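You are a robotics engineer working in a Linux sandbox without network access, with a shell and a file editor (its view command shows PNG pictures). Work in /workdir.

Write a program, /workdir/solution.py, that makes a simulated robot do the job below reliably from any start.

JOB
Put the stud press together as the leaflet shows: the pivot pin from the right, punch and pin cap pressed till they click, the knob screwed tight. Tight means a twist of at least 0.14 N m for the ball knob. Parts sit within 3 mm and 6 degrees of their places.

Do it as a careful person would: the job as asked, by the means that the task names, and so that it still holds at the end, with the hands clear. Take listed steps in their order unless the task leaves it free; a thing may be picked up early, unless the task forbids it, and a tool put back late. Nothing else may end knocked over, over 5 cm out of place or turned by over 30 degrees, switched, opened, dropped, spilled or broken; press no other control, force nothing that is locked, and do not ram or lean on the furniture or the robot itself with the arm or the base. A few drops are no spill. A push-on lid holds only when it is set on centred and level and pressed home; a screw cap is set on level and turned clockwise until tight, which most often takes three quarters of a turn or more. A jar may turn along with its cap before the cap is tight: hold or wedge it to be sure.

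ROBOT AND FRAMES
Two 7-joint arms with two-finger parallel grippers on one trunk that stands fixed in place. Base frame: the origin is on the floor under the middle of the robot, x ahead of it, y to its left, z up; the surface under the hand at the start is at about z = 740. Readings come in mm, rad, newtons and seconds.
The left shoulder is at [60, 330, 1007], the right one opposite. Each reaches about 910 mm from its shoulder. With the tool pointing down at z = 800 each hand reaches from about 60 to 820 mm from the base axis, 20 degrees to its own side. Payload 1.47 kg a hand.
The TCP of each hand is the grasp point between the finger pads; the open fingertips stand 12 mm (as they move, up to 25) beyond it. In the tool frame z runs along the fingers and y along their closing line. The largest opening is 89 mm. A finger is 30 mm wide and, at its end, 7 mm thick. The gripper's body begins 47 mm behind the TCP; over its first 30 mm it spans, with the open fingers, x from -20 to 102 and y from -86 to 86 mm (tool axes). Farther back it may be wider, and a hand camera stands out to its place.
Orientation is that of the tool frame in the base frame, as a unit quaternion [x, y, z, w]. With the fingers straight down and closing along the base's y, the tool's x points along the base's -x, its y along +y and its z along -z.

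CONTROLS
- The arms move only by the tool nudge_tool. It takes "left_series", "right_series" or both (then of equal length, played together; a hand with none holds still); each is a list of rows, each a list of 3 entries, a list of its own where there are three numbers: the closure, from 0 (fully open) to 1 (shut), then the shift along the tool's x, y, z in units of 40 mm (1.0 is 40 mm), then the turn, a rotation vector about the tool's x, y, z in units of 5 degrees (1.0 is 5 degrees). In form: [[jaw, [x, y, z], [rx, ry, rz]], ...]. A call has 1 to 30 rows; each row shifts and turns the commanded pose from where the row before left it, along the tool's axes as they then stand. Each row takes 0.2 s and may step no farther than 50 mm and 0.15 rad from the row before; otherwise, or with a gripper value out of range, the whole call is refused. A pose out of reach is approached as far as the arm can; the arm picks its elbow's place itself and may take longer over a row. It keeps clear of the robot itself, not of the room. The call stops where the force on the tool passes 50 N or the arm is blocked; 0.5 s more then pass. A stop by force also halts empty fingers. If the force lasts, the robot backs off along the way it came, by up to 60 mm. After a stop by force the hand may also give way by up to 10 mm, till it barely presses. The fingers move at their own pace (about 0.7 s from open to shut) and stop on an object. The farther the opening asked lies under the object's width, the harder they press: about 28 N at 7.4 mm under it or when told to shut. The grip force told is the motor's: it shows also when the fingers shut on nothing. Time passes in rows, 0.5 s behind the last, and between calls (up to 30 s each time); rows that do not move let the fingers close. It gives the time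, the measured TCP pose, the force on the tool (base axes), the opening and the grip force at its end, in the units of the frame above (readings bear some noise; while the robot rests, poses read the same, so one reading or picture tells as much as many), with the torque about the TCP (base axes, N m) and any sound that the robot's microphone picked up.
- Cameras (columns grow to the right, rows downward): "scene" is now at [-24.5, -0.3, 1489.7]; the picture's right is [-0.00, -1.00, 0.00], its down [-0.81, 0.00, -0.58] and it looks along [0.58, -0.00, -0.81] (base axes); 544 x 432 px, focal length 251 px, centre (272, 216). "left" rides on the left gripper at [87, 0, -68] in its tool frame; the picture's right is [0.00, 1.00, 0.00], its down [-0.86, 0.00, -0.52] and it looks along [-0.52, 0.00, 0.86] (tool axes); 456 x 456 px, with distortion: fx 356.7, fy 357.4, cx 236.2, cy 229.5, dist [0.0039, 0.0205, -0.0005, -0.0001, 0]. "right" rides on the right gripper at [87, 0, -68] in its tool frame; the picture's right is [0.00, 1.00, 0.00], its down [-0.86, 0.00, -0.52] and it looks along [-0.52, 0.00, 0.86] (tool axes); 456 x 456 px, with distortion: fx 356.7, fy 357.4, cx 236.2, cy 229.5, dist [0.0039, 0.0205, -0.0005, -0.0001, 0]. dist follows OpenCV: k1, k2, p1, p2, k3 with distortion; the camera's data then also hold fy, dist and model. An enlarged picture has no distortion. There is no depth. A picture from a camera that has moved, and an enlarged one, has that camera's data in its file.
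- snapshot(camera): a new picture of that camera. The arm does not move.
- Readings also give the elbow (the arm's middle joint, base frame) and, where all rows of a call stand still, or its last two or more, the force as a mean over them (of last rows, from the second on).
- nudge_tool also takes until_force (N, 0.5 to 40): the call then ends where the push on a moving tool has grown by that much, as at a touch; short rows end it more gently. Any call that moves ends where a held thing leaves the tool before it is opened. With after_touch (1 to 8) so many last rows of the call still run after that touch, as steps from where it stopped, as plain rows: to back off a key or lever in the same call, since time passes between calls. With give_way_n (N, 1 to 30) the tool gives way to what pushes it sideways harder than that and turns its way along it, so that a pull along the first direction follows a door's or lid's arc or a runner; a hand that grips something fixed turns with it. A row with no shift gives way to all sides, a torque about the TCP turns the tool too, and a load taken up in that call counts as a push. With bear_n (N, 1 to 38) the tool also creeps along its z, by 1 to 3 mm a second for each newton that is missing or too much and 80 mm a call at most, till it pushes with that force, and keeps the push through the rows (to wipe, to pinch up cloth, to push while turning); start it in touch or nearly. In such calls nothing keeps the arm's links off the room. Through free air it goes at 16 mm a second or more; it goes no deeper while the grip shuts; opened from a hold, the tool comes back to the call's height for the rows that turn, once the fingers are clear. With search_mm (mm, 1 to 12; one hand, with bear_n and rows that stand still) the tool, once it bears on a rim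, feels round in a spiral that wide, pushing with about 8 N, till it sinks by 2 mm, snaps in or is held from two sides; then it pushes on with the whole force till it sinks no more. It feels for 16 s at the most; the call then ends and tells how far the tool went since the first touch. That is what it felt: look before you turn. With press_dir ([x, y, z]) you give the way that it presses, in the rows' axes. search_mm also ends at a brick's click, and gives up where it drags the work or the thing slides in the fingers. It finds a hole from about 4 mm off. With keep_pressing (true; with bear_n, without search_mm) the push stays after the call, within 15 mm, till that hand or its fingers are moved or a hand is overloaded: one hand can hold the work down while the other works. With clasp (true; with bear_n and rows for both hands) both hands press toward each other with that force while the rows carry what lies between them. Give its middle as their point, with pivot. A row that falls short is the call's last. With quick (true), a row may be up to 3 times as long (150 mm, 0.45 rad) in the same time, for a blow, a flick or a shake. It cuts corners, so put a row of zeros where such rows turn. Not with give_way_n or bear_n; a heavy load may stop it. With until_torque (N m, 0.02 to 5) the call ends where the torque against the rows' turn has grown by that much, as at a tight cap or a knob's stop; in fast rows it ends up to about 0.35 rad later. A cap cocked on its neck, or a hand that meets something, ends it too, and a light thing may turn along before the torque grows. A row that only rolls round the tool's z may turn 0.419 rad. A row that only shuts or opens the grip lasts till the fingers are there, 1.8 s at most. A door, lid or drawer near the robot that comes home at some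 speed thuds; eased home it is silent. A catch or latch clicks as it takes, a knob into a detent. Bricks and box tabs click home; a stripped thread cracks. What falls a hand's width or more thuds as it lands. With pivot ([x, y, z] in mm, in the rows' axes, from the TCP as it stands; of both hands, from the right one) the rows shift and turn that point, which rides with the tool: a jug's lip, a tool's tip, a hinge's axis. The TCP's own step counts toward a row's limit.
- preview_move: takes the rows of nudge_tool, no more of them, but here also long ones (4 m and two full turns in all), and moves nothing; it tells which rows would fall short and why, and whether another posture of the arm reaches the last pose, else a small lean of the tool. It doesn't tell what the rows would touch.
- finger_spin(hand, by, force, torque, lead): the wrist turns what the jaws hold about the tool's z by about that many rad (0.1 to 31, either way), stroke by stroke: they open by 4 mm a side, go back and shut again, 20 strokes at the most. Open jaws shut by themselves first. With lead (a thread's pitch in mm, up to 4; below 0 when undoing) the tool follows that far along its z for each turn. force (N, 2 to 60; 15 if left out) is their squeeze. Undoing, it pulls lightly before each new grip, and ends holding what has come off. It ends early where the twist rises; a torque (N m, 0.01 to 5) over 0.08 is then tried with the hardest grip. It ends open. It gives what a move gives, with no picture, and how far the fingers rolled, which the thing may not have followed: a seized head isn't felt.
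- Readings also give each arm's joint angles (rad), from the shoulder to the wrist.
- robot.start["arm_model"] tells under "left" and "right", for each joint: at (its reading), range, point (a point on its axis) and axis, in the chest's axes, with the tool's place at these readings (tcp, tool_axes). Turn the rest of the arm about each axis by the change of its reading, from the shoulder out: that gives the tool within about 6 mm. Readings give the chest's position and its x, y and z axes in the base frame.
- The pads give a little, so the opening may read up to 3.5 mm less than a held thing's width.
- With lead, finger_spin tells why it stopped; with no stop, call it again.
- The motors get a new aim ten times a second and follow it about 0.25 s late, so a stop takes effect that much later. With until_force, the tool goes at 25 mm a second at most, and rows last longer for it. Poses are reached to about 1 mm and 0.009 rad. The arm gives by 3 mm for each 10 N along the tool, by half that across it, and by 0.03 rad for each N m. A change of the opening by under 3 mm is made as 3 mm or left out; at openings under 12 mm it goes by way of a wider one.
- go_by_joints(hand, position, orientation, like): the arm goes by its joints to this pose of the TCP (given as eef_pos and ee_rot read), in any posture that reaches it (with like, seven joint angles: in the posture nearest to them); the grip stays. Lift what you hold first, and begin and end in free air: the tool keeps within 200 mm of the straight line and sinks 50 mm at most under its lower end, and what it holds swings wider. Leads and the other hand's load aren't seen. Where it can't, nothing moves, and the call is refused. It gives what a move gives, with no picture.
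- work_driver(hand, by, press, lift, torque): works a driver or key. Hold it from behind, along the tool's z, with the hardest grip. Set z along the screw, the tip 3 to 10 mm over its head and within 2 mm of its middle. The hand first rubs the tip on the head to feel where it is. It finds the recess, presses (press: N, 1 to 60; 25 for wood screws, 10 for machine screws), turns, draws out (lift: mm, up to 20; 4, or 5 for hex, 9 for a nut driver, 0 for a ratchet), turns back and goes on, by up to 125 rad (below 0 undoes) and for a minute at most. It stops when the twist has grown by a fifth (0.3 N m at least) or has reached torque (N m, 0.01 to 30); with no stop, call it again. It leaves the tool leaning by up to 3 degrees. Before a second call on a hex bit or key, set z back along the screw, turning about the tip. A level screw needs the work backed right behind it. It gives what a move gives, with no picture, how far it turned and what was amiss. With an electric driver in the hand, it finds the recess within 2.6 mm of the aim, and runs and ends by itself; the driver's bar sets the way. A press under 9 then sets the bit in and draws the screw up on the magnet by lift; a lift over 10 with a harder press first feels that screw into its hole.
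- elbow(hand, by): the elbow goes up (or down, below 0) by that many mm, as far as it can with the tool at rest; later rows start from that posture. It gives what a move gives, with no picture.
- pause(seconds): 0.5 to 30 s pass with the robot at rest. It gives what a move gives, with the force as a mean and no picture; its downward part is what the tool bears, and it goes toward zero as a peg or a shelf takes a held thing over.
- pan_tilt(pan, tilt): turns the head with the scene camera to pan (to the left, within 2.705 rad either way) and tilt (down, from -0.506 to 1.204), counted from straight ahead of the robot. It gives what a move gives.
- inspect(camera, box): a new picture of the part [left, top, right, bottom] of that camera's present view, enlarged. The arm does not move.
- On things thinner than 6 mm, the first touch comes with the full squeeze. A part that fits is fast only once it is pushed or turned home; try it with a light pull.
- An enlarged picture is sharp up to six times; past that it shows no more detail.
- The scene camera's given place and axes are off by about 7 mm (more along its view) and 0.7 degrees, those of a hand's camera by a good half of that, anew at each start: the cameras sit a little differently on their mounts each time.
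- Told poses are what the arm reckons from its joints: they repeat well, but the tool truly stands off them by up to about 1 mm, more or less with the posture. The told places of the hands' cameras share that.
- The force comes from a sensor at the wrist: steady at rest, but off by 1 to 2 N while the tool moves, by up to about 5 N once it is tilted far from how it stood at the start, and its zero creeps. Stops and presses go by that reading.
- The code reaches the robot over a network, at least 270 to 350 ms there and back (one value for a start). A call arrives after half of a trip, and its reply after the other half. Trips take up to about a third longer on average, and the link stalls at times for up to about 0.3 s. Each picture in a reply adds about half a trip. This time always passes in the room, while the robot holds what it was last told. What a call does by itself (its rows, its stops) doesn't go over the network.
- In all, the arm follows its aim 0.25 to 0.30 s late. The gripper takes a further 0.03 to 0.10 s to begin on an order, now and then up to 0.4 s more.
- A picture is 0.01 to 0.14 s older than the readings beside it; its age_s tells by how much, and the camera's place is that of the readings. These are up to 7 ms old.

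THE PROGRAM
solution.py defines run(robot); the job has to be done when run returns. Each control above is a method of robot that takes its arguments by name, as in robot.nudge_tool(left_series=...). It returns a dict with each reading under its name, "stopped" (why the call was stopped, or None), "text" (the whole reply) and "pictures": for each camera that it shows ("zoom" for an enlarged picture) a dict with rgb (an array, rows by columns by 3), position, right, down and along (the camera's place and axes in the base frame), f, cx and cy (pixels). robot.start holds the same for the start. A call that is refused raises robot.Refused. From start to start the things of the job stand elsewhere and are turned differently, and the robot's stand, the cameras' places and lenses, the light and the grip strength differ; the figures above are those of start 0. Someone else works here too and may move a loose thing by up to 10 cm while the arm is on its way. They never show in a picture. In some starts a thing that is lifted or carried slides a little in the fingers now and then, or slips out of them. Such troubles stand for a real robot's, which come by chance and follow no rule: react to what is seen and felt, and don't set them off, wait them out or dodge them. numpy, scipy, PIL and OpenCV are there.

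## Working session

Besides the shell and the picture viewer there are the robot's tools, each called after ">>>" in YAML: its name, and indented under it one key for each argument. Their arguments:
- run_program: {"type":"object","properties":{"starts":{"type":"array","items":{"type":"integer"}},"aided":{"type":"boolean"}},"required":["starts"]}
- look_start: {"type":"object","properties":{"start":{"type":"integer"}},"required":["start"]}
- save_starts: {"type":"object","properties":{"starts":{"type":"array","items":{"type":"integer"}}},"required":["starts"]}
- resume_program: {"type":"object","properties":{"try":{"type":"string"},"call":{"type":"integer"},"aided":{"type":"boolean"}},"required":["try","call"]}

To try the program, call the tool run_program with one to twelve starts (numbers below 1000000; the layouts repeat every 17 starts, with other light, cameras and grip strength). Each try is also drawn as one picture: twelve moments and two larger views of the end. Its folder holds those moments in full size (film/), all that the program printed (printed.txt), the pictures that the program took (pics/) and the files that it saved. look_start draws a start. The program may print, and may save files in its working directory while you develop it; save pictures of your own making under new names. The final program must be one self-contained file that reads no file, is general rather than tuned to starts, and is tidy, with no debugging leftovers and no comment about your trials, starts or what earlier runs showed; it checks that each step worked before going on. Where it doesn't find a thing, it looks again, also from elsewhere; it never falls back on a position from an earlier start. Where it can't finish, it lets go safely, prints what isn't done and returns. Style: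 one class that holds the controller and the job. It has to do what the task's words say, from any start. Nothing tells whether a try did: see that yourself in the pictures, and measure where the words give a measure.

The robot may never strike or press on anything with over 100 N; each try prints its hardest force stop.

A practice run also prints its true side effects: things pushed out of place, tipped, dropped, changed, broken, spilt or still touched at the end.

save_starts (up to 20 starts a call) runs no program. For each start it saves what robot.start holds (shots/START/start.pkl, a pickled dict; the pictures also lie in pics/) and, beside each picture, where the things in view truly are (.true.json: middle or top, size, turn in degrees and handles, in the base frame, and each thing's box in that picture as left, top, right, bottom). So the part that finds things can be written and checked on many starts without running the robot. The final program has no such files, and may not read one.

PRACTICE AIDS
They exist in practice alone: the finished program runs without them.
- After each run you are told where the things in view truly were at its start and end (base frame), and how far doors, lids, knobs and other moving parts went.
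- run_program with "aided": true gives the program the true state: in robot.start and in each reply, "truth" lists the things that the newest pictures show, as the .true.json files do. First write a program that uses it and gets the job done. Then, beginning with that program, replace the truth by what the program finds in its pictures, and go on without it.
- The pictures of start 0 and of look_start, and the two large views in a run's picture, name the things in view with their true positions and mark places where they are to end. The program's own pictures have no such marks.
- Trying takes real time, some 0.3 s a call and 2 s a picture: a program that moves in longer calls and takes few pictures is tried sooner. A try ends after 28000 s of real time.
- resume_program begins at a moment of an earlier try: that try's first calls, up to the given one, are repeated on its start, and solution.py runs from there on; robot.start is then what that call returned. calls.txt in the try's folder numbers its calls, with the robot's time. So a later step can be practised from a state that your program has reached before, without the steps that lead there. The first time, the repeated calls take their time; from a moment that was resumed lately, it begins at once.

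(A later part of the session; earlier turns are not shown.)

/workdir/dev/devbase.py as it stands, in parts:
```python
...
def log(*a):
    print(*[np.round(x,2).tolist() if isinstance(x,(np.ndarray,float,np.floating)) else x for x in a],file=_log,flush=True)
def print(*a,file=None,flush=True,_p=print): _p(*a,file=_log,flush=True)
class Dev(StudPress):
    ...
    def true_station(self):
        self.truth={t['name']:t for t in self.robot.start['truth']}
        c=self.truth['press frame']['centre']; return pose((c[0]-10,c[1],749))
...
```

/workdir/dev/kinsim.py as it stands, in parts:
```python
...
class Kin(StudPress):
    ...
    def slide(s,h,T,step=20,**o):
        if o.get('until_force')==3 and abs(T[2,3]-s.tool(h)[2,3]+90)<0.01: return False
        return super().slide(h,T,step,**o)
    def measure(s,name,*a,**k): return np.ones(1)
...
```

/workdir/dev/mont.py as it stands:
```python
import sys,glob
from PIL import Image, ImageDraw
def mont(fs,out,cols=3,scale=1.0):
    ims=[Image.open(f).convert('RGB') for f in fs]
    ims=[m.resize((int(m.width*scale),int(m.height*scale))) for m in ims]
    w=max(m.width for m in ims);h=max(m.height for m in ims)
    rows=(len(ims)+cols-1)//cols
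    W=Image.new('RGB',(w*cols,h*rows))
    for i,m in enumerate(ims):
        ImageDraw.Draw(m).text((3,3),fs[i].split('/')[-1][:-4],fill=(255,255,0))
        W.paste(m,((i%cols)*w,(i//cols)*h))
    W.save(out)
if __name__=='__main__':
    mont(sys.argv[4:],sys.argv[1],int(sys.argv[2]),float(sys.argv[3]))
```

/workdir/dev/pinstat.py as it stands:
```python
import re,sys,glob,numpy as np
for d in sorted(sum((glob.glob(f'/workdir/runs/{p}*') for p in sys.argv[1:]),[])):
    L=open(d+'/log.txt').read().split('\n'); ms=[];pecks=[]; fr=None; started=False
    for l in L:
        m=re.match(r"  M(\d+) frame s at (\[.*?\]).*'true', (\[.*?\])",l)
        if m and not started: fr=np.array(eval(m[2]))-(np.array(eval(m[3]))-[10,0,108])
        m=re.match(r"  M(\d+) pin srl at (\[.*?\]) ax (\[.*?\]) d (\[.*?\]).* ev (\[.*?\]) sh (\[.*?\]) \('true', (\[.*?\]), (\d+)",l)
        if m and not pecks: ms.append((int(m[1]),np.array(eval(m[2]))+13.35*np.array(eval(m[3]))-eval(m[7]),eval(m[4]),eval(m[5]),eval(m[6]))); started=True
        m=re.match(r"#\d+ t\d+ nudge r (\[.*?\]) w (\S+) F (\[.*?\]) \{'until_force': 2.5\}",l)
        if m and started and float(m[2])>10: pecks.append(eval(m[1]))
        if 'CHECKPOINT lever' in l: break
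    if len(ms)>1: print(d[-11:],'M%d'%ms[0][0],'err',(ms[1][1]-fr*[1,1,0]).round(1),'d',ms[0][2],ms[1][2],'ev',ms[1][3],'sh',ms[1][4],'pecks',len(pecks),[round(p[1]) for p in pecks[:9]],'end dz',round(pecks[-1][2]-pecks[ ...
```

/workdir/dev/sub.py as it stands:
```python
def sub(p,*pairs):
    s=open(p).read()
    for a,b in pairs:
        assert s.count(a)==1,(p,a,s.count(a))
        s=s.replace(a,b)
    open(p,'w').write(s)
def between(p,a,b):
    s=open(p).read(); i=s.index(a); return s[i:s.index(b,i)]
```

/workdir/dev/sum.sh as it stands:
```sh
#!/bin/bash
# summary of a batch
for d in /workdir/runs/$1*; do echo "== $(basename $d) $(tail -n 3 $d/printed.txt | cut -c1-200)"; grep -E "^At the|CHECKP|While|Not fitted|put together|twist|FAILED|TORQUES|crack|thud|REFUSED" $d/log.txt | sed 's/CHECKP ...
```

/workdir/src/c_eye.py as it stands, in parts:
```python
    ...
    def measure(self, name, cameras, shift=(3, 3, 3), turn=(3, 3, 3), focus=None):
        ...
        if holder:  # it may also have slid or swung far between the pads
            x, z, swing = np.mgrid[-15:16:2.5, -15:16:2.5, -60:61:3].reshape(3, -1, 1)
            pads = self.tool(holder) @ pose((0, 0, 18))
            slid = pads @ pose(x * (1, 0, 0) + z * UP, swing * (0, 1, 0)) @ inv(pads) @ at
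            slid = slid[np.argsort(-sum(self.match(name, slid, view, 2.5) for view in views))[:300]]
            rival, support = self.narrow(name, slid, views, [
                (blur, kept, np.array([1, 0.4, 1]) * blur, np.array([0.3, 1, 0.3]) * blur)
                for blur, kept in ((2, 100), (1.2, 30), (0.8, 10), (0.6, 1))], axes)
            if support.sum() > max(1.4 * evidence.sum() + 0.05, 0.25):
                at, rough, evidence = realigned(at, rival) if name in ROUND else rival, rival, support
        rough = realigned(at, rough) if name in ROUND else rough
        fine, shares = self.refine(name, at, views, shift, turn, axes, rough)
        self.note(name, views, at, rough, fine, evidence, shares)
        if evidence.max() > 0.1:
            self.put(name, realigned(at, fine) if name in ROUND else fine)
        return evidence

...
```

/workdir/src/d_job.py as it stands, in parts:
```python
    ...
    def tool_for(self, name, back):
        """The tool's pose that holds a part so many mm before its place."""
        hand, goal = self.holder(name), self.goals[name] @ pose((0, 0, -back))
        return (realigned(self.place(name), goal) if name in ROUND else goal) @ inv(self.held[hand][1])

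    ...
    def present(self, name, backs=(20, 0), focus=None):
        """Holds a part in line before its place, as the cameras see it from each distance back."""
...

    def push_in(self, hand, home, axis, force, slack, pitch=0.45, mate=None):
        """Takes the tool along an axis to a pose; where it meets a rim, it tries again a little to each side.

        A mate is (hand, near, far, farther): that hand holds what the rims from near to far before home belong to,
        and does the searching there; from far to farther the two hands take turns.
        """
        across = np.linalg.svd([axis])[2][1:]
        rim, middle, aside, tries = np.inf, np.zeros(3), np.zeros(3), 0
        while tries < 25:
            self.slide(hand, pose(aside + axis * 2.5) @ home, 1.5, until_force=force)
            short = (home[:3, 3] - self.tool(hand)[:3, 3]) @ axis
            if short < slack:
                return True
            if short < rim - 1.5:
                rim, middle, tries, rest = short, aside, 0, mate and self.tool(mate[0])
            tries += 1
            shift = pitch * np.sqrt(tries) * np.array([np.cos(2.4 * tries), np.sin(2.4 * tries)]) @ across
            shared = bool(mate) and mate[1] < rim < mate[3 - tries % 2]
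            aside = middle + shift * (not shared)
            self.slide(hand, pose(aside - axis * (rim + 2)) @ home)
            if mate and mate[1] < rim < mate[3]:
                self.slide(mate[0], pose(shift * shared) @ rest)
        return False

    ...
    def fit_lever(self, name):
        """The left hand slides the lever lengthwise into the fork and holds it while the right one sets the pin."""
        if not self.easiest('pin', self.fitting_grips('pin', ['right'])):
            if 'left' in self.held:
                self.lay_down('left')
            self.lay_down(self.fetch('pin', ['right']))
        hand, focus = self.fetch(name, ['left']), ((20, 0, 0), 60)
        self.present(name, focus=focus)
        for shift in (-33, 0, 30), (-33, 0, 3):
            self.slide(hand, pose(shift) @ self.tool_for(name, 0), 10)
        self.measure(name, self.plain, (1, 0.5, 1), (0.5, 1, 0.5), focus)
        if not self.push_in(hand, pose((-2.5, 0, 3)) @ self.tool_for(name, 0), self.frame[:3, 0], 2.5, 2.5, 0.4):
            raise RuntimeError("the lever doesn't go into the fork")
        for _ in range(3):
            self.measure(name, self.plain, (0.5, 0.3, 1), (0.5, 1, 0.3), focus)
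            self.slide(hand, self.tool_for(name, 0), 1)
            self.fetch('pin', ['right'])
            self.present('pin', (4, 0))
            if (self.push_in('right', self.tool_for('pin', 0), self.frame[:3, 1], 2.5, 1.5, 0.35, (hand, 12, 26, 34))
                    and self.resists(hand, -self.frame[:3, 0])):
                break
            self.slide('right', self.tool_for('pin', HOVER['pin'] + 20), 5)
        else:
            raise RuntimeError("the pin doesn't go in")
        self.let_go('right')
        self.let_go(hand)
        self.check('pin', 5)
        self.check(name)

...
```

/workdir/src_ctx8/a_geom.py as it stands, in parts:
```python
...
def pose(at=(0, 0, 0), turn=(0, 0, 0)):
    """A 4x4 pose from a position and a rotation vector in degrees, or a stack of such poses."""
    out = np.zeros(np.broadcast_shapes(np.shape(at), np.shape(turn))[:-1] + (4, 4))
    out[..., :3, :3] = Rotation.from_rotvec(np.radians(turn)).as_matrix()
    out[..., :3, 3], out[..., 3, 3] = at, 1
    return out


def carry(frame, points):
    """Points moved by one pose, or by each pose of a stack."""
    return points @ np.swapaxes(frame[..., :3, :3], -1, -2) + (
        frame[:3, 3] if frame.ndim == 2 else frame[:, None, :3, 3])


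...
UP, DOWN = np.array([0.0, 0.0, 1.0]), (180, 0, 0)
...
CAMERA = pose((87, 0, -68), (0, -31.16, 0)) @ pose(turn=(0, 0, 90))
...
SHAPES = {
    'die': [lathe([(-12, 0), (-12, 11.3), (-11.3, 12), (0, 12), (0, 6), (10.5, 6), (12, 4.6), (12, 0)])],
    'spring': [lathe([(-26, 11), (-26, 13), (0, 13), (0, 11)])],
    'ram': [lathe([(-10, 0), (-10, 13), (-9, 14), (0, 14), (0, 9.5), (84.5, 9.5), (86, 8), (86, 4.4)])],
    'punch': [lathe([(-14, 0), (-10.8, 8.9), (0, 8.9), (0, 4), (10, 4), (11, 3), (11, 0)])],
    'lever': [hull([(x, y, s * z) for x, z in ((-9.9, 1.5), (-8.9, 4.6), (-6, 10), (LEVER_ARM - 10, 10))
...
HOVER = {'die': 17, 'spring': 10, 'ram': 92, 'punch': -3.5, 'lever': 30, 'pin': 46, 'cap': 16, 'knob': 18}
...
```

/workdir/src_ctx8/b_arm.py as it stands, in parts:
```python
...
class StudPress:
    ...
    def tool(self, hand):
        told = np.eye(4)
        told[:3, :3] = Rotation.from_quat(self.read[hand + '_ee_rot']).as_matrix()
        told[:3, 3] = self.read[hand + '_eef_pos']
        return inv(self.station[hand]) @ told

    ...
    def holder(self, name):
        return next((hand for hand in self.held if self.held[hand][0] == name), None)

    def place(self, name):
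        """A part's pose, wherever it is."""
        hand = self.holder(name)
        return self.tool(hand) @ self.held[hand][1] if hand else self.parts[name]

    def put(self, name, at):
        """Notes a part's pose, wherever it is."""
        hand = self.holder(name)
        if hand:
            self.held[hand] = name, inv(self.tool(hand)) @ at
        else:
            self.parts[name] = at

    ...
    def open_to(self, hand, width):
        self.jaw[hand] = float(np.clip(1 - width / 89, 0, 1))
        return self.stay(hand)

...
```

```bash
cd /workdir && cat > /tmp/e1.py <<'EOF'
exec(open('dev/sub.py').read())
sub('src/c_eye.py',("if support.sum() > max(1.4 * evidence.sum() + 0.05, 0.25):","if support.sum() > max(evidence.sum() + 0.12, 0.25):"))
sub('src/d_job.py',
("self.measure(name, self.plain, (1, 0.5, 1), (0.5, 1, 0.5), focus)","self.measure(name, self.plain, (1.5, 0.5, 1.5), (0.5, 2.5, 0.5), focus)"),
("self.measure(name, self.plain, (0.5, 0.3, 1), (0.5, 1, 0.3), focus)","self.measure(name, self.plain, (0.5, 0.3, 1), (0.5, 2, 0.3), focus)"),
("""            self.present('pin', (4, 0))
""","""            self.present('pin', (4, 0))
            self.feel_depth('pin')
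"""),
("""    def push_in(self, hand,""","""    def feel_depth(self, name):
        \"\"\"Sets a part's tip on the face beside its hole, which tells how far off the hand's camera sees it.\"\"\"
        hand, goal = self.holder(name), self.goals[name]
        start, beside = self.tool_for(name, HOVER[name]), pose(UP * -10)
        self.slide(hand, beside @ start)
        if not self.slide(hand, beside @ self.tool_for(name, HOVER[name] - 14), 1, until_force=2.5):
            tip = carry(self.place(name), UP * SHAPES[name][0][2][-1, 0])
            sight = tip - (self.tool(hand) @ CAMERA)[:3, 3]
            short = (goal[:3, 3] - tip) @ goal[:3, 2]
            print('feel', round(short, 2))
            self.put(name, pose(sight * np.clip(short, -5, 5) / (sight @ goal[:3, 2])) @ self.place(name))
        self.slide(hand, beside @ start)
        self.slide(hand, self.tool_for(name, HOVER[name]))

    def push_in(self, hand,"""))
EOF
python3 /tmp/e1.py; grep -A12 "M42 pin" runs/043_start49/log.txt | cut -c1-150;  grep -A6 "M38 pin" runs/043_start67/log.txt | cut -c1-150; cat > dev/e20.py <<'EOF'
class Drop(Dev):
    """practice: every part is let fall once, early in its first lift"""
    dropped=()
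    def pick(self,hand,name,grip,width):
        giver=self.holder(name); super().pick(hand,name,grip,width)
        if giver or name in self.done or name in self.dropped or name=='knob' and norm(self.place(name)[:3,3]-self.goals[name][:3,3])<40: return
        self.dropped+=(name,); h=np.random.default_rng(int(abs(self.robot.start['pictures']['scene']['position'][0])*100)+len(self.dropped)).uniform(12,35)
        self.slide(hand,pose(UP*h)@self.tool(hand),12); self.open_to(hand,width+10); self.held.pop(hand)
        self.slide(hand,pose(UP*30)@self.tool(hand)); self.open_to(hand,0); log('DROPPED',name,round(h))
        raise RuntimeError(f'the {name} slipped out')
def run(robot):
    s=Drop(robot)
    if 'truth' in robot.start: s.S0=s.true_station()
    s.run()
EOF
dev/build.sh dev/e20.py; OMP_NUM_THREADS=1 timeout 200 python3 dev/kinsim.py 4
```

```text
  M42 pin srl at [38.9, -62.1, 205.1] ax [-0.01, 1.0, 0.001] d [0.0, -0.2, 0.0] 0.2 r-f 0.6 ev [-0.0, 0.51, -0.0] sh [0.0, 0.82, 0.44] ('true', [38.0,
#361 t683 nudge r [39.0, -89.8, 204.9] w 19.7 F [-2.1, 2.7, 4.3]   
#362 t687 nudge r [38.8, -72.6, 204.8] w 19.7 F [-1.4, 2.3, 4.6] {'until_force': 2.5}  stopped in row 14 (right hand): the force on the tool changed b
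#363 t688 nudge r [38.0, -74.5, 204.5] w 19.7 F [-0.1, 3.6, 4.2]   
#364 t689 nudge l [-36.5, -2.6, 223.2] w 11.9 F [-1.4, 0.1, -1.8]   
#365 t691 nudge r [38.2, -72.7, 204.5] w 19.7 F [-1.6, 2.4, 4.4] {'until_force': 2.5}  stopped in row 4 (right hand): the force on the tool changed by
#366 t692 nudge r [38.1, -74.8, 204.8] w 19.7 F [-1.6, 3.0, 4.9]   
#367 t693 nudge l [-36.4, -2.4, 223.1] w 11.9 F [-1.4, 0.2, -1.7]   
#368 t695 nudge r [38.3, -72.8, 204.8] w 19.7 F [-1.9, 2.3, 5.2] {'until_force': 2.5}  stopped in row 4 (right hand): the force on the tool changed by
#369 t696 nudge r [38.6, -74.9, 204.6] w 19.7 F [-2.2, 3.0, 4.4]   
#370 t697 nudge l [-36.7, -2.6, 223.3] w 11.9 F [-0.4, 0.1, -1.7]   
#371 t698 nudge r [39.1, -72.6, 204.8] w 19.7 F [-2.1, 2.2, 4.4] {'until_force': 2.5}  stopped in row 4 (right hand): the force on the tool changed by
#372 t700 nudge r [38.1, -74.7, 204.8] w 19.7 F [-1.6, 2.9, 4.2]   
  M38 pin srl at [37.2, -61.0, 205.1] ax [-0.006, 1.0, 0.002] d [-0.4, -0.0, -0.0] 0.4 r-f 0.5 ev [0.0, 0.44, 0.13] sh [0.0, 0.78, 0.82] ('true', [38.
#313 t593 nudge r [39.1, -85.3, 205.8] w 19.6 F [-0.2, 0.2, -0.5]   
#314 t600 nudge r [38.3, -40.4, 205.0] w 19.6 F [-0.7, -0.7, 0.4] {'until_force': 2.5}  
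#315 t601 nudge r [38.3, -39.5, 205.0] w 19.6 F [-0.1, -0.6, 0.3] {'until_force': 2.5}  stopped in row 3 (right hand): the force on the tool changed b
#316 t603 nudge l [-38.6, -2.3, 221.0] w 11.9 F [0.1, 0.2, 0.0] {'until_force': 3}  stopped in row 4 (left hand): the force on the tool changed by as 
#317 t604 nudge l [-38.6, -2.3, 221.0] w 11.9 F [-0.1, -0.1, 0.2]   
#318 t606 nudge r [37.9, -39.6, 204.9] w 31.5 F [0.1, -0.1, 0.6]   
4 die:r0:3 spring:r1:4 ram:l1r0:6 punch:r1l5r0l0:12 lever:l0r0:6 cap:l0:7 knob:l0:3 265 43
```

>>> run_program:
  starts: [68,69,71,72,74]
  aided: true

```text
start 68: the program ran to its end; ended at 1789 s after 972 calls; force stops 0; side effects: none; picture: runs/044_start68/film.png
truly, at the start (base frame, mm): cup die middle [450.0, -235.0, 791.0], turned -90.0 degrees; return spring middle [640.0, 61.0, 752.0], turned -87.0 degrees; press ram middle [516.0, 111.0, 797.0], turned -79.0 degrees; press lever middle [476.0, -155.0, 765.0], turned -90.0 degrees; pivot pin middle [560.0, -235.0, 777.0], turned 90.0 degrees; stud punch middle [505.0, -235.0, 792.0], turned -90.0 degrees; pin cap middle [463.0, 137.0, 756.0], turned -43.0 degrees; ball knob middle [403.0, 54.0, 768.0], turned -170.0 degrees; folded teal t-shirt middle [485.0, 336.0, 770.0], turned -89.0 degrees; press frame middle [480.0, -40.0, 857.0], turned -90.0 degrees; folded teal t-shirt middle [491.0, 341.0, 750.0], turned -91.0 degrees; press board middle [475.0, -40.0, 765.0], turned -90.0 degrees; yellow t-shirt middle [410.0, -427.0, 766.0], its own corners (two of the hem, then the upper outer ends) [[466.0, -382.0, 760.0], [463.0, -414.0, 745.0], [407.0, -399.0, 745.0], [464.0, -531.0, 745.0]], the middle of its top edge [376.0, -443.0,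 748.0], 23% lying open
truly, at the end (base frame, mm): return spring middle [470.0, -42.0, 920.0], turned -59.0 degrees; press ram middle [470.0, -42.0, 895.0], turned -89.0 degrees; press lever middle [424.0, -42.0, 958.0], turned -90.0 degrees; pivot pin middle [508.0, -43.0, 954.0], turned 1.0 degrees; pin cap middle [507.0, -19.0, 954.0], turned 1.0 degrees; ball knob middle [342.0, -42.0, 980.0], turned 161.0 degrees; yellow t-shirt middle [410.0, -427.0, 766.0], its own corners (two of the hem, then the upper outer ends) [[466.0, -382.0, 760.0], [463.0, -414.0, 745.0], [407.0, -399.0, 745.0], [464.0, -531.0, 745.0]], the middle of its top edge [376.0, -443.0, 748.0], 23% lying open; folded teal t-shirt middle [485.0, 336.0, 770.0], turned -89.0 degrees; folded teal t-shirt middle [491.0, 341.0, 750.0], turned -91.0 degrees; shirt tray middle [520.0, -435.0, 760.0], turned -90.0 degrees

start 69: the program ran to its end; ended at 1293 s after 559 calls; force stops 0; side effects: none; picture: runs/044_start69/film.png
truly, at the start (base frame, mm): cup die middle [400.0, -185.0, 791.0], turned -90.0 degrees; return spring middle [308.0, 117.0, 762.0], turned -117.0 degrees; press ram middle [399.0, 244.0, 797.0], turned 9.0 degrees; press lever middle [355.0, -98.0, 765.0], turned -108.0 degrees; pivot pin middle [510.0, -185.0, 777.0], turned 90.0 degrees; stud punch middle [455.0, -185.0, 792.0], turned -90.0 degrees; ball knob middle [340.0, 177.0, 768.0], turned -152.0 degrees; folded teal t-shirt middle [435.0, 386.0, 770.0], turned -89.0 degrees; press frame middle [430.0, 10.0, 857.0], turned -90.0 degrees; folded teal t-shirt middle [441.0, 392.0, 750.0], turned -91.0 degrees; press board middle [425.0, 10.0, 765.0], turned -90.0 degrees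; yellow t-shirt middle [360.0, -377.0, 766.0], its own corners (two of the hem, then the upper outer ends) [[416.0, -332.0, 760.0], [414.0, -364.0, 745.0], [357.0, -349.0, 745.0], [414.0, -481.0, 745.0]], the middle of its top edge [326.0, -393.0, 748.0], 23% lying open; stud press leaflet middle [785.0, 255.0, 873.0], turned -107.0 degrees
truly, at the end (base frame, mm): return spring middle [313.0, 142.0, 762.0], turned -110.0 degrees; press ram middle [400.0, 245.0, 797.0], turned 9.0 degrees; press lever middle [355.0, -98.0, 765.0], turned -108.0 degrees; pivot pin middle [510.0, -184.0, 777.0], turned 90.0 degrees; stud punch middle [455.0, -184.0, 792.0], turned -90.0 degrees; ball knob middle [340.0, 178.0, 768.0], turned -152.0 degrees; yellow t-shirt middle [360.0, -377.0, 766.0], its own corners (two of the hem, then the upper outer ends) [[416.0, -332.0, 760.0], [414.0, -364.0, 745.0], [357.0, -349.0, 745.0], [414.0, -481.0, 745.0]], the middle of its top edge [326.0, -393.0, 748.0], 23% lying open; folded teal t-shirt middle [435.0, 386.0, 770.0], turned -89.0 degrees; folded teal t-shirt middle [441.0, 392.0, 750.0], turned -91.0 degrees; shirt tray middle [470.0, -385.0, 760.0], turned -90.0 degrees

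start 71: the program ran to its end; ended at 1159 s after 594 calls; force stops 0; side effects: none; picture: runs/044_start71/film.png
truly, at the start (base frame, mm): cup die middle [450.0, -235.0, 791.0], turned -90.0 degrees; return spring middle [347.0, 101.0, 762.0], turned -147.0 degrees; press ram middle [673.0, 196.0, 752.0], turned 105.0 degrees; press lever middle [425.0, -187.0, 765.0], turned 95.0 degrees; pivot pin middle [560.0, -235.0, 777.0], turned 90.0 degrees; stud punch middle [505.0, -235.0, 792.0], turned -90.0 degrees; pin cap middle [430.0, 110.0, 756.0], turned 60.0 degrees; ball knob middle [483.0, 56.0, 768.0], turned -88.0 degrees; press frame middle [480.0, -40.0, 857.0], turned -90.0 degrees; press board middle [475.0, -40.0, 765.0], turned -90.0 degrees; folded teal t-shirt middle [485.0, 336.0, 770.0], turned -89.0 degrees; folded teal t-shirt middle [491.0, 341.0, 750.0], turned -91.0 degrees; yellow t-shirt middle [410.0, -427.0, 766.0], its own corners (two of the hem, then the upper outer ends) [[466.0, -382.0, 760.0], [463.0, -414.0, 745.0], [407.0, -399.0, 745.0], [464.0, -531.0, 745.0]], the middle of its top edge [376.0, -443.0, 748.0], 23% lying open
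truly, at the end (base frame, mm): cup die middle [470.0, -40.0, 801.0], turned -92.0 degrees; return spring middle [470.0, -40.0, 920.0], turned -134.0 degrees; press ram middle [470.0, -40.0, 895.0], turned -71.0 degrees; press lever middle [425.0, -187.0, 765.0], turned 95.0 degrees; pivot pin middle [560.0, -235.0, 777.0], turned 90.0 degrees; stud punch middle [505.0, -235.0, 792.0], turned -90.0 degrees; pin cap middle [430.0, 110.0, 756.0], turned 60.0 degrees; ball knob middle [483.0, 56.0, 768.0], turned -88.0 degrees; yellow t-shirt middle [410.0, -427.0, 766.0], its own corners (two of the hem, then the upper outer ends) [[466.0, -382.0, 760.0], [463.0, -414.0, 745.0], [407.0, -399.0, 745.0], [464.0, -531.0, 745.0]], the middle of its top edge [376.0, -443.0, 748.0], 23% lying open; folded teal t-shirt middle [485.0, 336.0, 770.0], turned -89.0 degrees

start 72: the program ran to its end; ended at 1839 s after 963 calls; force stops 0; side effects: none; picture: runs/044_start72/film.png
truly, at the start (base frame, mm): cup die middle [400.0, -135.0, 791.0], turned -90.0 degrees; return spring middle [301.0, 283.0, 762.0], turned -23.0 degrees; press ram middle [539.0, 207.0, 797.0], turned -136.0 degrees; press lever middle [427.0, -55.0, 765.0], turned -90.0 degrees; pivot pin middle [510.0, -135.0, 777.0], turned 90.0 degrees; stud punch middle [455.0, -135.0, 792.0], turned -90.0 degrees; pin cap middle [415.0, 288.0, 756.0], turned 16.0 degrees; ball knob middle [432.0, 239.0, 768.0], turned 162.0 degrees; press frame middle [430.0, 60.0, 857.0], turned -90.0 degrees; press board middle [425.0, 60.0, 765.0], turned -90.0 degrees; yellow t-shirt middle [360.0, -327.0, 766.0], its own corners (two of the hem, then the upper outer ends) [[416.0, -282.0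, 760.0], [414.0, -314.0, 745.0], [357.0, -299.0, 745.0], [414.0, -431.0, 745.0]], the middle of its top edge [326.0, -343.0, 748.0], 23% lying open; folded teal t-shirt middle [435.0, 436.0, 770.0], turned -89.0 degrees; shirt tray middle [470.0, -335.0, 760.0], turned -90.0 degrees; folded teal t-shirt middle [441.0, 442.0, 750.0], turned -91.0 degrees
truly, at the end (base frame, mm): return spring middle [420.0, 59.0, 920.0], turned -47.0 degrees; press ram middle [420.0, 59.0, 895.0], turned -3.0 degrees; press lever middle [375.0, 59.0, 958.0], turned -90.0 degrees; pivot pin middle [459.0, 58.0, 954.0], turned 1.0 degrees; pin cap middle [458.0, 82.0, 954.0], turned -179.0 degrees; ball knob middle [293.0, 59.0, 980.0], turned 107.0 degrees; folded teal t-shirt middle [435.0, 436.0, 770.0], turned -89.0 degrees; yellow t-shirt middle [360.0, -327.0, 766.0], its own corners (two of the hem, then the upper outer ends) [[416.0, -282.0, 760.0], [414.0, -314.0, 745.0], [357.0, -299.0, 745.0], [414.0, -431.0, 745.0]], the middle of its top edge [326.0, -343.0, 748.0], 23% lying open; folded teal t-shirt middle [441.0, 442.0, 750.0], turned -91.0 degrees; address label middle [533.0, -585.0, 815.0], turned -90.0 degrees; shirt tray middle [470.0, -335.0, 760.0], turned -90.0 degrees; brown mailer left inner wall middle [365.0, -631.0, 741.0], turned to 0.0 degrees (shut 90.0, open 0.0); red t-shirt middle [585.0, -327.0, 767.0], its own corners (two of the hem, then the upper outer ends) [[675.0, -308.0, 746.0], [604.0, -249.0, 759.0], [530.0, -240.0, 755.0], [621.0, -429.0, 745.0]], the middle of its top edge [478.0, -295.0, 758.0], 24% lying open; label feeder middle [576.0, -585.0, 777.0], turned -90.0 degrees
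truly, parts that move: brown mailer left inner wall turns from 90 (shut) to 0 (open) degrees: 0 at the start, 0 to 0 on the way, 0 at the end

start 74: the program ran to its end; ended at 2075 s after 1090 calls; force stops 0; side effects: none; picture: runs/044_start74/film.png
truly, at the start (base frame, mm): cup die middle [450.0, -235.0, 791.0], turned -90.0 degrees; return spring middle [383.0, 151.0, 762.0], turned -77.0 degrees; press ram middle [570.0, 56.0, 797.0], turned 127.0 degrees; press lever middle [477.0, -155.0, 765.0], turned -90.0 degrees; pivot pin middle [560.0, -235.0, 777.0], turned 90.0 degrees; stud punch middle [505.0, -235.0, 792.0], turned -90.0 degrees; pin cap middle [440.0, 188.0, 756.0], turned 152.0 degrees; ball knob middle [465.0, 120.0, 768.0], turned 110.0 degrees; press frame middle [480.0, -40.0, 857.0], turned -90.0 degrees; folded teal t-shirt middle [485.0, 336.0, 770.0], turned -89.0 degrees; folded teal t-shirt middle [491.0, 342.0, 750.0], turned -91.0 degrees; press board middle [475.0, -40.0, 765.0], turned -90.0 degrees; yellow t-shirt middle [410.0, -427.0, 766.0], its own corners (two of the hem, then the upper outer ends) [[466.0, -382.0, 760.0], [464.0, -414.0, 745.0], [407.0, -399.0, 745.0], [464.0, -531.0, 745.0]], the middle of its top edge [376.0, -443.0, 748.0], 23% lying open
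truly, at the end (base frame, mm): return spring middle [470.0, -43.0, 920.0], turned -56.0 degrees; press ram middle [470.0, -43.0, 895.0], turned 65.0 degrees; press lever middle [424.0, -42.0, 958.0], turned -90.0 degrees; pin cap middle [507.0, -19.0, 954.0], turned -179.0 degrees; ball knob middle [342.0, -43.0, 980.0], turned 97.0 degrees; yellow t-shirt middle [410.0, -427.0, 766.0], its own corners (two of the hem, then the upper outer ends) [[466.0, -382.0, 760.0], [464.0, -414.0, 745.0], [407.0, -399.0, 745.0], [464.0, -531.0, 745.0]], the middle of its top edge [376.0, -443.0, 748.0], 23% lying open; folded teal t-shirt middle [485.0, 336.0, 770.0], turned -89.0 degrees; folded teal t-shirt middle [491.0, 342.0, 750.0], turned -91.0 degrees; shirt tray middle [520.0, -435.0, 760.0], turned -90.0 degrees
truly, parts that move: brown mailer left inner wall turns from 90 (shut) to 0 (open) degrees: 0 at the start, 0 to 0 on the way, 0 at the end; brown mailer left front ear turns from 90 (shut) to 0 (open) degrees: -0 at the start, -0 to -0 on the way, -0 at the end; brown mailer left wall top turns from 90 (shut) to 0 (open) degrees: 0 at the start, 0 to 0 on the way, 0 at the end; brown mailer left outer wall turns from 90 (shut) to 0 (open) degrees: -0 at the start, -0 to -0 on the way, -0 at the end
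```

```bash
cd /workdir; dev/sum.sh 044 | sed 's/At the [a-z]*: the \([a-z]*\) slipped out./(\1 drop)/g'; grep -h "^feel" runs/044*/log.txt | tr '\n' ' '; python3 dev/pinstat.py 044; for s in 69 71; do echo == $s; grep -A40 DROPPED runs/044_start$s/log.txt | grep -E "DROPPED|  M[0-9]+ (die|punch)|At the" | cut -c1-230 | tail -8; done
```

```text
== 044_start68 
(die drop);die@143;(spring drop);#223REF;spring@244;(ram drop);#317REF;ram@351;(punch drop);punch@474;(lever drop);(pin drop);lever@709;(cap drop);cap@815;At the knob: the knob is no longer where it was.;(knob drop);#957 spin: the twist at the wrist rose to the torque asked for;twist 0.12000000000000001 32.8;twist 0.14 32.8;twist 0.16 32.8;twist 0.23 32.8;knob@969;The stud press is put together.; MB  713
== 044_start69 
(die drop);At the die: the die isn't in its place.;At the die: the die can't be found.;At the die: no hand can take the die.;At the die: the die can't be found.;At the die: no hand can take the die.;Not fitted: die, spring, ram, punch, lever, pin, cap, knob.; MB 
== 044_start71 
(die drop);die@158;(spring drop);spring@245;(ram drop);At the ram: the left arm can't get to its place.;ram@382;(punch drop);At the punch: no hand can take the punch.;At the punch: no hand can take the punch.;At the punch: no hand can take the punch.;At the punch: no hand can take the punch.;At the punch: no hand can take the punch.;Not fitted: punch, lever, pin, cap, knob.; MB  836
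== 044_start72 
(die drop);die@138;(spring drop);spring@227;(ram drop);#294REF;ram@328;(punch drop);At the punch: no hand can take the punch.;punch@488;(lever drop);(pin drop);lever@693;(cap drop);cap@797;At the knob: the knob is no longer where it was.;(knob drop);#915REF;#915REF;#946 spin: the twist at the wrist rose to the torque asked for;twist 0.13 32.8;twist 0.25 32.8;knob@956;The stud press is put together.; MB  737
== 044_start74 
(die drop);die@139;(spring drop);spring@225;(ram drop);#299REF;#299REF;ram@333;(punch drop);punch@457;(lever drop);At the lever: the lever doesn't go into the fork.;(pin drop);lever@794;(cap drop);cap@895;(knob drop);(knob drop);At the knob: the knob is no longer where it was.;#1077 spin: the twist at the wrist rose to the torque asked for;twist 0.12 33.6;twist 0.23 33.6;knob@1087;The stud press is put together.; MB  734
feel -0.31 feel -0.16 feel -0.93 044_start68 M66 err [0.1 0.1 0.4] d [-0.5, 0.6, 0.6] [-0.5, -0.3, -0.1] ev [0.0, 0.33, 0.07] sh [0.0, 0.8, 0.66] pecks 12 [-83, -63, -64, -64, -64, -63, -63, -64, -64] end dz 9.8 dx -0.3
044_start72 M68 err [-0.5  0.1  0.2] d [1.4, 0.5, 2.4] [-0.2, -0.2, -1.2] ev [0.05, 0.4, 0.12] sh [0.8, 0.76, 0.76] pecks 3 [-82, -43, -42] end dz 8.3 dx -0.9
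044_start74 M69 err [0.5 1.8 1.2] d [0.3, 0.2, 0.1] [-0.2, 0.1, 0.1] ev [0.0, 0.49, 0.09] sh [0.05, 0.83, 0.61] pecks 22 [-83, -73, -74, -73, -73, -64, -64, -64, -64] end dz 10.1 dx 0.1
== 69
DROPPED die 17
At the die: the die slipped out.
  M9 die  at [0.0, 0.0, 0.0] ax [0.0, 0.0, 1.0] d [0.0, 0.0, 0.0] 0.0 r-f 0.0 ev [0.0] sh  ('true', [-20.0, -195.0, 42.0], 0)
== 71
  M11 die  at [0.0, 0.0, 0.0] ax [0.0, 0.0, 1.0] d [0.0, 0.0, 0.0] 0.0 r-f 0.0 ev [0.0] sh  ('true', [-20.0, -195.0, 42.0], 0)
DROPPED spring 35
At the spring: the spring slipped out.
DROPPED ram 14
At the ram: the ram slipped out.
DROPPED punch 25
At the punch: the punch slipped out.
  M48 punch  at [0.0, 0.0, 0.0] ax [0.0, 0.0, 1.0] d [0.0, 0.0, 0.0] 0.0 r-f 0.0 ev [0.0] sh  ('true', [35.0, -195.0, 43.0], 0)
```

```bash
cd /workdir && grep -E "DROPPED|  M[0-9]+ (die|punch)|At the|nudge.*until" runs/044_start69/log.txt | cut -c1-250 | sed 's/ d \[[^]]*\] [0-9.]* r-f [0-9.]*//' | head -40; echo;  grep -A2000 "DROPPED punch" runs/044_start71/log.txt | grep -E "  M[0-9]+ (die|punch)|At the" | cut -c1-250 | sed 's/ d \[[^]]*\] [0-9.]* r-f [0-9.]*//' | head -8; grep -A2000 "DROPPED punch" runs/044_start72/log.txt | grep -E "  M[0-9]+ (die|punch)|At the" | cut -c1-250 | sed 's/ d \[[^]]*\] [0-9.]* r-f [0-9.]*//' | head -7
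```

```text
  M7 die l at [-20.0, -194.9, 41.2] ax [0.008, -0.002, -1.0] ev [0.51] sh [0.86] ('true', [-20.0, -195.0, 42.0], 0)
#61 t126 nudge l [-27.2, -190.5, 65.2] w 35.6 F [0.1, 0.5, -0.8] {'until_force': 7}  
DROPPED die 17
At the die: the die slipped out.
#68 t136 nudge l [-63.5, -167.8, 127.3] w 12.0 F [0.2, 0.3, -1.0] {'until_force': 12}  
#69 t139 nudge r [-74.2, -432.4, 419.3] w 88.8 F [-0.6, 0.1, -0.2] {'until_force': 12}  
  M9 die  at [0.0, 0.0, 0.0] ax [0.0, 0.0, 1.0] ev [0.0] sh  ('true', [-20.0, -195.0, 42.0], 0)
  M10 die sllrr at [-20.0, -195.3, 41.1] ax [0.017, -0.018, -1.0] ev [0.42, -0.0, -0.0, 0.47, 0.55] sh  ('true', [-20.0, -195.0, 42.0], 0)
  M11 die r at [-20.4, -196.2, 41.5] ax [0.027, -0.026, -0.999] ev [0.57] sh [0.84] ('true', [-20.0, -195.0, 42.0], 0)
#117 t220 nudge r [-14.2, -191.9, 66.3] w 35.6 F [-0.0, 0.3, -0.2] {'until_force': 7}  
  M12 die srl at [-21.7, -0.4, 76.4] ax [0.022, -0.015, -1.0] ev [-0.02, 0.43, 0.13] sh [0.37, 0.85, 0.59] ('true', [-22.0, -1.0, 76.0], 2)
  M13 die srl at [-4.2, 1.5, 70.9] ax [0.002, 0.009, -1.0] ev [0.02, 0.24, 0.1] sh [0.21, 0.81, 0.62] ('true', [-4.0, 1.0, 70.0], 1)
#136 t248 nudge r [-7.5, 1.6, 94.6] w 24.0 F [-1.7, -1.4, -1.0] {'until_force': 4}  stopped in row 3 (right hand): the force on the tool changed by as much as was asked; the commanded pose now lies on the row's line, as far along as the tool got
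#138 t251 nudge r [-5.0, -1.6, 93.4] w 24.0 F [-0.9, -1.4, -0.6] {'until_force': 4}  stopped in row 4 (right hand): the force on the tool changed by as much as was asked; the commanded pose now lies on the row's line, as far along as the tool got
#140 t254 nudge r [-6.9, -0.4, 94.7] w 24.0 F [-2.2, -1.8, -0.8] {'until_force': 4}  stopped in row 4 (right hand): the force on the tool changed by as much as was asked; the commanded pose now lies on the row's line, as far along as the tool got
#142 t256 nudge r [-6.5, -0.1, 94.9] w 24.0 F [-3.7, -2.6, -0.1] {'until_force': 4}  stopped in row 3 (right hand): the force on the tool changed by as much as was asked; the commanded pose now lies on the row's line, as far along as the tool got
#144 t259 nudge r [-6.6, -0.4, 95.7] w 24.0 F [-1.0, -0.3, -0.6] {'until_force': 4}  stopped in row 2 (right hand): the force on the tool changed by as much as was asked; the commanded pose now lies on the row's line, as far along as the tool got
#146 t262 nudge r [-7.4, 1.9, 94.0] w 24.0 F [-3.2, -1.7, 0.8] {'until_force': 4}  stopped in row 4 (right hand): the force on the tool changed by as much as was asked; the commanded pose now lies on the row's line, as far along as the tool got
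#148 t264 nudge r [-2.6, -2.5, 96.4] w 24.0 F [-1.3, -1.6, -0.6] {'until_force': 4}  stopped in row 1 (right hand): the force on the tool changed by as much as was asked; the commanded pose now lies on the row's line, as far along as the tool got
#150 t266 nudge r [-7.7, 0.2, 93.4] w 24.0 F [-1.6, -1.3, -1.7] {'until_force': 4}  stopped in row 4 (right hand): the force on the tool changed by as much as was asked; the commanded pose now lies on the row's line, as far along as the tool got
#152 t269 nudge r [-5.9, 0.4, 95.2] w 24.0 F [-3.0, -1.9, -1.6] {'until_force': 4}  stopped in row 4 (right hand): the force on the tool changed by as much as was asked; the commanded pose now lies on the row's line, as far along as the tool got
#154 t272 nudge r [-2.5, -2.3, 95.5] w 24.0 F [-0.4, 0.5, -2.9] {'until_force': 4}  stopped in row 3 (right hand): the force on the tool changed by as much as was asked; the commanded pose now lies on the row's line, as far along as the tool got
#156 t277 nudge r [-7.2, 0.9, 74.5] w 23.6 F [-0.4, 0.1, -1.0] {'until_force': 4}  
  M14 die srl at [-0.1, -0.4, 51.5] ax [-0.009, -0.003, -1.0] ev [0.0, -0.06, -0.05] sh [0.0, 0.38, 0.44] ('true', [-3.0, -24.0, 12.0], 90)
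  M17 die srl at [-1.0, 0.3, 52.5] ax [0.014, 0.018, -1.0] ev [-0.15, -0.15, -0.0] sh [0.59, 0.07, 0.0] ('true', [-3.0, -24.0, 12.0], 90)
At the die: the die isn't in its place.
#179 t314 nudge r [-159.2, 55.8, 129.1] w 35.2 F [-0.5, -0.1, -0.4] {'until_force': 12}  
#180 t316 nudge l [-75.6, 413.3, 420.3] w 12.0 F [-0.1, -0.3, -0.1] {'until_force': 12}  
  M19 die  at [0.0, 0.0, 0.0] ax [0.0, 0.0, 1.0] ev [0.0] sh  ('true', [-3.0, -24.0, 12.0], 90)
  M20 die sllrr at [72.6, 59.1, 10.3] ax [-0.996, 0.017, -0.085] ev [0.0, 0.06, 0.13, 0.02, 0.08] sh  ('true', [-3.0, -24.0, 12.0], 90)
  M21 die sllrrl at [72.0, 59.1, 11.7] ax [-0.997, 0.023, -0.08] ev [0.0, 0.06, 0.12, 0.02, 0.08, 0.11] sh  ('true', [-3.0, -24.0, 12.0], 90)
  M22 die sllrrll at [70.9, 56.0, 13.5] ax [-0.974, 0.191, -0.124] ev [0.0, 0.05, 0.09, -0.01, 0.1, 0.06, 0.19] sh  ('true', [-3.0, -24.0, 12.0], 90)
  M23 die sllrrllsllrr at [71.7, 60.4, 12.3] ax [-0.992, 0.078, -0.098] ev [0.0, 0.05, 0.11, 0.01, 0.08, 0.11, 0.1, 0.0, 0.08, 0.12, 0.08, 0.12] sh  ('true', [-3.0, -24.0, 12.0], 90)
  M24 die sllrrllsllrrsllrr at [71.3, 58.1, 13.2] ax [-0.989, 0.102, -0.109] ev [0.0, 0.05, 0.1, 0.01, 0.09, 0.04, 0.13, 0.0, 0.1, 0.11, 0.04, 0.12, 0.0, -0.03, 0.08, -0.01, 0.04] sh  ('true', [-3.0, -24.0, 12.0], 90)
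At the die: the die can't be found.
#302 t570 nudge r [-74.6, -432.2, 419.6] w 35.2 F [-0.4, -0.8, -0.1] {'until_force': 12}  
#303 t574 nudge l [-75.4, 413.4, 419.7] w 12.0 F [0.3, -0.0, 0.4] {'until_force': 12}  
  M26 die sllrrllsllrrsllrr at [71.0, 56.3, 13.6] ax [-0.979, 0.16, -0.127] ev [0.0, 0.06, 0.09, -0.01, 0.11, 0.06, 0.18, 0.0, 0.11, 0.06, 0.04, 0.13, 0.0, -0.02, 0.06, -0.01, 0.04] sh  ('true', [-3.0, -24.0, 12.0], 90)
  M27 die sllrrllsllrrsllrrl at [71.4, 60.7, 13.1] ax [-0.988, 0.097, -0.121] ev [0.0, 0.05, 0.08, 0.0, 0.1, 0.06, 0.16, 0.0, 0.11, 0.1, 0.04, 0.14, 0.0, -0.03, 0.07, 0.0, 0.04, 0.11] sh  ('true', [-3.0, -24.0, 12.0], 90
  M28 die sllrrllsllrrsllrrll at [71.4, 60.6, 13.1] ax [-0.991, 0.078, -0.107] ev [0.0, 0.05, 0.08, 0.0, 0.09, 0.08, 0.15, 0.0, 0.1, 0.1, 0.05, 0.13, 0.0, -0.05, 0.07, -0.0, 0.03, 0.12, 0.15] sh  ('true', [-3.0, -24.0, 1

At the punch: the punch slipped out.
  M48 punch  at [0.0, 0.0, 0.0] ax [0.0, 0.0, 1.0] ev [0.0] sh  ('true', [35.0, -195.0, 43.0], 0)
  M49 punch sllrr at [36.8, -195.1, 40.3] ax [0.09, 0.007, -0.996] ev [0.43, -0.0, -0.0, 0.56, 0.44] sh  ('true', [35.0, -195.0, 43.0], 0)
At the punch: no hand can take the punch.
  M51 punch  at [0.0, 0.0, 0.0] ax [0.0, 0.0, 1.0] ev [0.0] sh  ('true', [35.0, -195.0, 43.0], 0)
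  M52 punch sllrr at [36.4, -195.9, 41.3] ax [0.086, -0.086, -0.993] ev [0.44, -0.0, -0.0, 0.51, 0.45] sh  ('true', [35.0, -195.0, 43.0], 0)
At the punch: no hand can take the punch.
  M54 punch  at [0.0, 0.0, 0.0] ax [0.0, 0.0, 1.0] ev [0.0] sh  ('true', [35.0, -195.0, 43.0], 0)
At the punch: the punch slipped out.
  M39 punch  at [0.0, 0.0, 0.0] ax [0.0, 0.0, 1.0] ev [0.0] sh  ('true', [35.0, -195.0, 43.0], 0)
  M40 punch sllrr at [36.3, -195.6, 40.8] ax [0.075, -0.032, -0.997] ev [0.48, -0.0, -0.0, 0.5, 0.64] sh  ('true', [35.0, -195.0, 43.0], 0)
At the punch: no hand can take the punch.
  M42 punch  at [0.0, 0.0, 0.0] ax [0.0, 0.0, 1.0] ev [0.0] sh  ('true', [35.0, -195.0, 43.0], 0)
  M43 punch sllrr at [36.4, -195.1, 40.4] ax [0.05, 0.078, -0.996] ev [0.48, -0.0, -0.0, 0.5, 0.6] sh  ('true', [35.0, -195.0, 43.0], 0)
  M44 punch r at [36.4, -195.5, 40.9] ax [0.027, 0.038, -0.999] ev [0.71] sh [0.93] ('true', [35.0, -195.0, 43.0], 0)
```

```bash
cd /workdir && grep -A14 "M11 die" runs/044_start69/log.txt | grep -v inspect | cut -c1-200;  grep -A22 "M12 die" runs/044_start69/log.txt | grep -v inspect | cut -c1-150 | head -8; cd runs/044_start69; python3 ../../dev/mont.py /tmp/m.png 1 1 M12_die.jpg M13_die.jpg M14_die.jpg
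```

```text
  M11 die r at [-20.4, -196.2, 41.5] ax [0.027, -0.026, -0.999] d [-0.3, -0.5, -0.0] 0.4 r-f 0.1 ev [0.57] sh [0.84] ('true', [-20.0, -195.0, 42.0], 0)
#116 t217 nudge r [13.4, -174.1, 78.2] w 35.6 F [-0.0, 0.7, -0.3]   
#117 t220 nudge r [-14.2, -191.9, 66.3] w 35.6 F [-0.0, 0.3, -0.2] {'until_force': 7}  
#118 t221 nudge r [-14.1, -191.7, 66.4] w 24.0 F [0.5, 0.8, 0.7]   
#119 t222 nudge r [-14.4, -191.7, 121.4] w 24.0 F [-0.2, 0.4, -0.9]   
#120 t224 go_by r [-19.3, -238.5, 158.1] w 24.0 F [-0.0, 0.2, -0.9]  ('dq', 0.01, [0.9, 0.8, -0.5, 1.5, -0.1, 2.1, 2.6]) 
#121 t228 go_by r [-50.6, -0.4, 268.6] w 24.0 F [-0.5, 0.1, -1.0]  ('dq', 0.01, [0.3, -0.4, 0.8, 2.5, -1.3, 0.8, 2.2]) the right wrist leant on something, up to 16 N
#122 t229 go_by r [-102.3, -7.3, 196.3] w 24.0 F [-0.5, 0.2, -0.9]  ('dq', 0.02, [0.3, -0.2, 1.1, 2.6, -1.3, 1.2, 2.3]) 
#123 t230 go_by r [-92.9, 1.7, 127.5] w 24.0 F [-2.9, -5.5, 2.7]  ('dq', 0.03, [0.2, 0.3, 1.2, 2.6, -1.7, 1.4, 2.6]) 
#124 t232 go_by r [-53.7, -0.1, 108.8] w 24.0 F [-4.5, -1.4, -0.3]  ('dq', 0.04, [0.2, 0.4, 1.1, 2.5, -1.8, 1.4, 2.6]) 
#125 t233 nudge r [-26.4, -0.7, 99.7] w 24.0 F [-1.4, -1.4, -2.1]   
#126 t236 go_by l [-112.7, 183.8, 369.1] w 12.0 F [-0.0, -0.6, -0.3]  ('dq', 0.03, [1.0, -0.3, -0.6, 1.9, 0.2, 1.9, -1.8]) 
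#127 t238 go_by l [87.9, 100.7, 141.8] w 12.0 F [-0.2, -0.4, -0.8]  ('dq', 0.06, [0.4, 0.6, -0.5, 1.8, 1.2, 1.7, -1.2]) 
  M12 die srl at [-21.7, -0.4, 76.4] ax [0.022, -0.015, -1.0] d [-2.8, 0.1, 0.7] 1.5 r-f 0.4 ev [-0.02, 0.43, 0.13] sh [0.37, 0.85, 0.59] ('true', [-2
#131 t243 nudge r [-9.5, 1.1, 94.9] w 24.0 F [-9.1, -4.8, 4.4]   
  M13 die srl at [-4.2, 1.5, 70.9] ax [0.002, 0.009, -1.0] d [0.3, -0.3, -0.2] 0.4 r-f 0.4 ev [0.02, 0.24, 0.1] sh [0.21, 0.81, 0.62] ('true', [-4.0, 
#135 t247 nudge r [-7.8, 1.3, 94.8] w 24.0 F [-6.6, -2.6, 1.2]   
#136 t248 nudge r [-7.5, 1.6, 94.6] w 24.0 F [-1.7, -1.4, -1.0] {'until_force': 4}  stopped in row 3 (right hand): the force on the tool changed by as
#137 t250 nudge r [-6.3, -0.6, 96.3] w 24.0 F [-3.7, -0.8, -0.4]   
#138 t251 nudge r [-5.0, -1.6, 93.4] w 24.0 F [-0.9, -1.4, -0.6] {'until_force': 4}  stopped in row 4 (right hand): the force on the tool changed by a
#139 t252 nudge r [-5.9, -1.6, 94.7] w 24.0 F [-0.6, -4.4, -3.0]   
```

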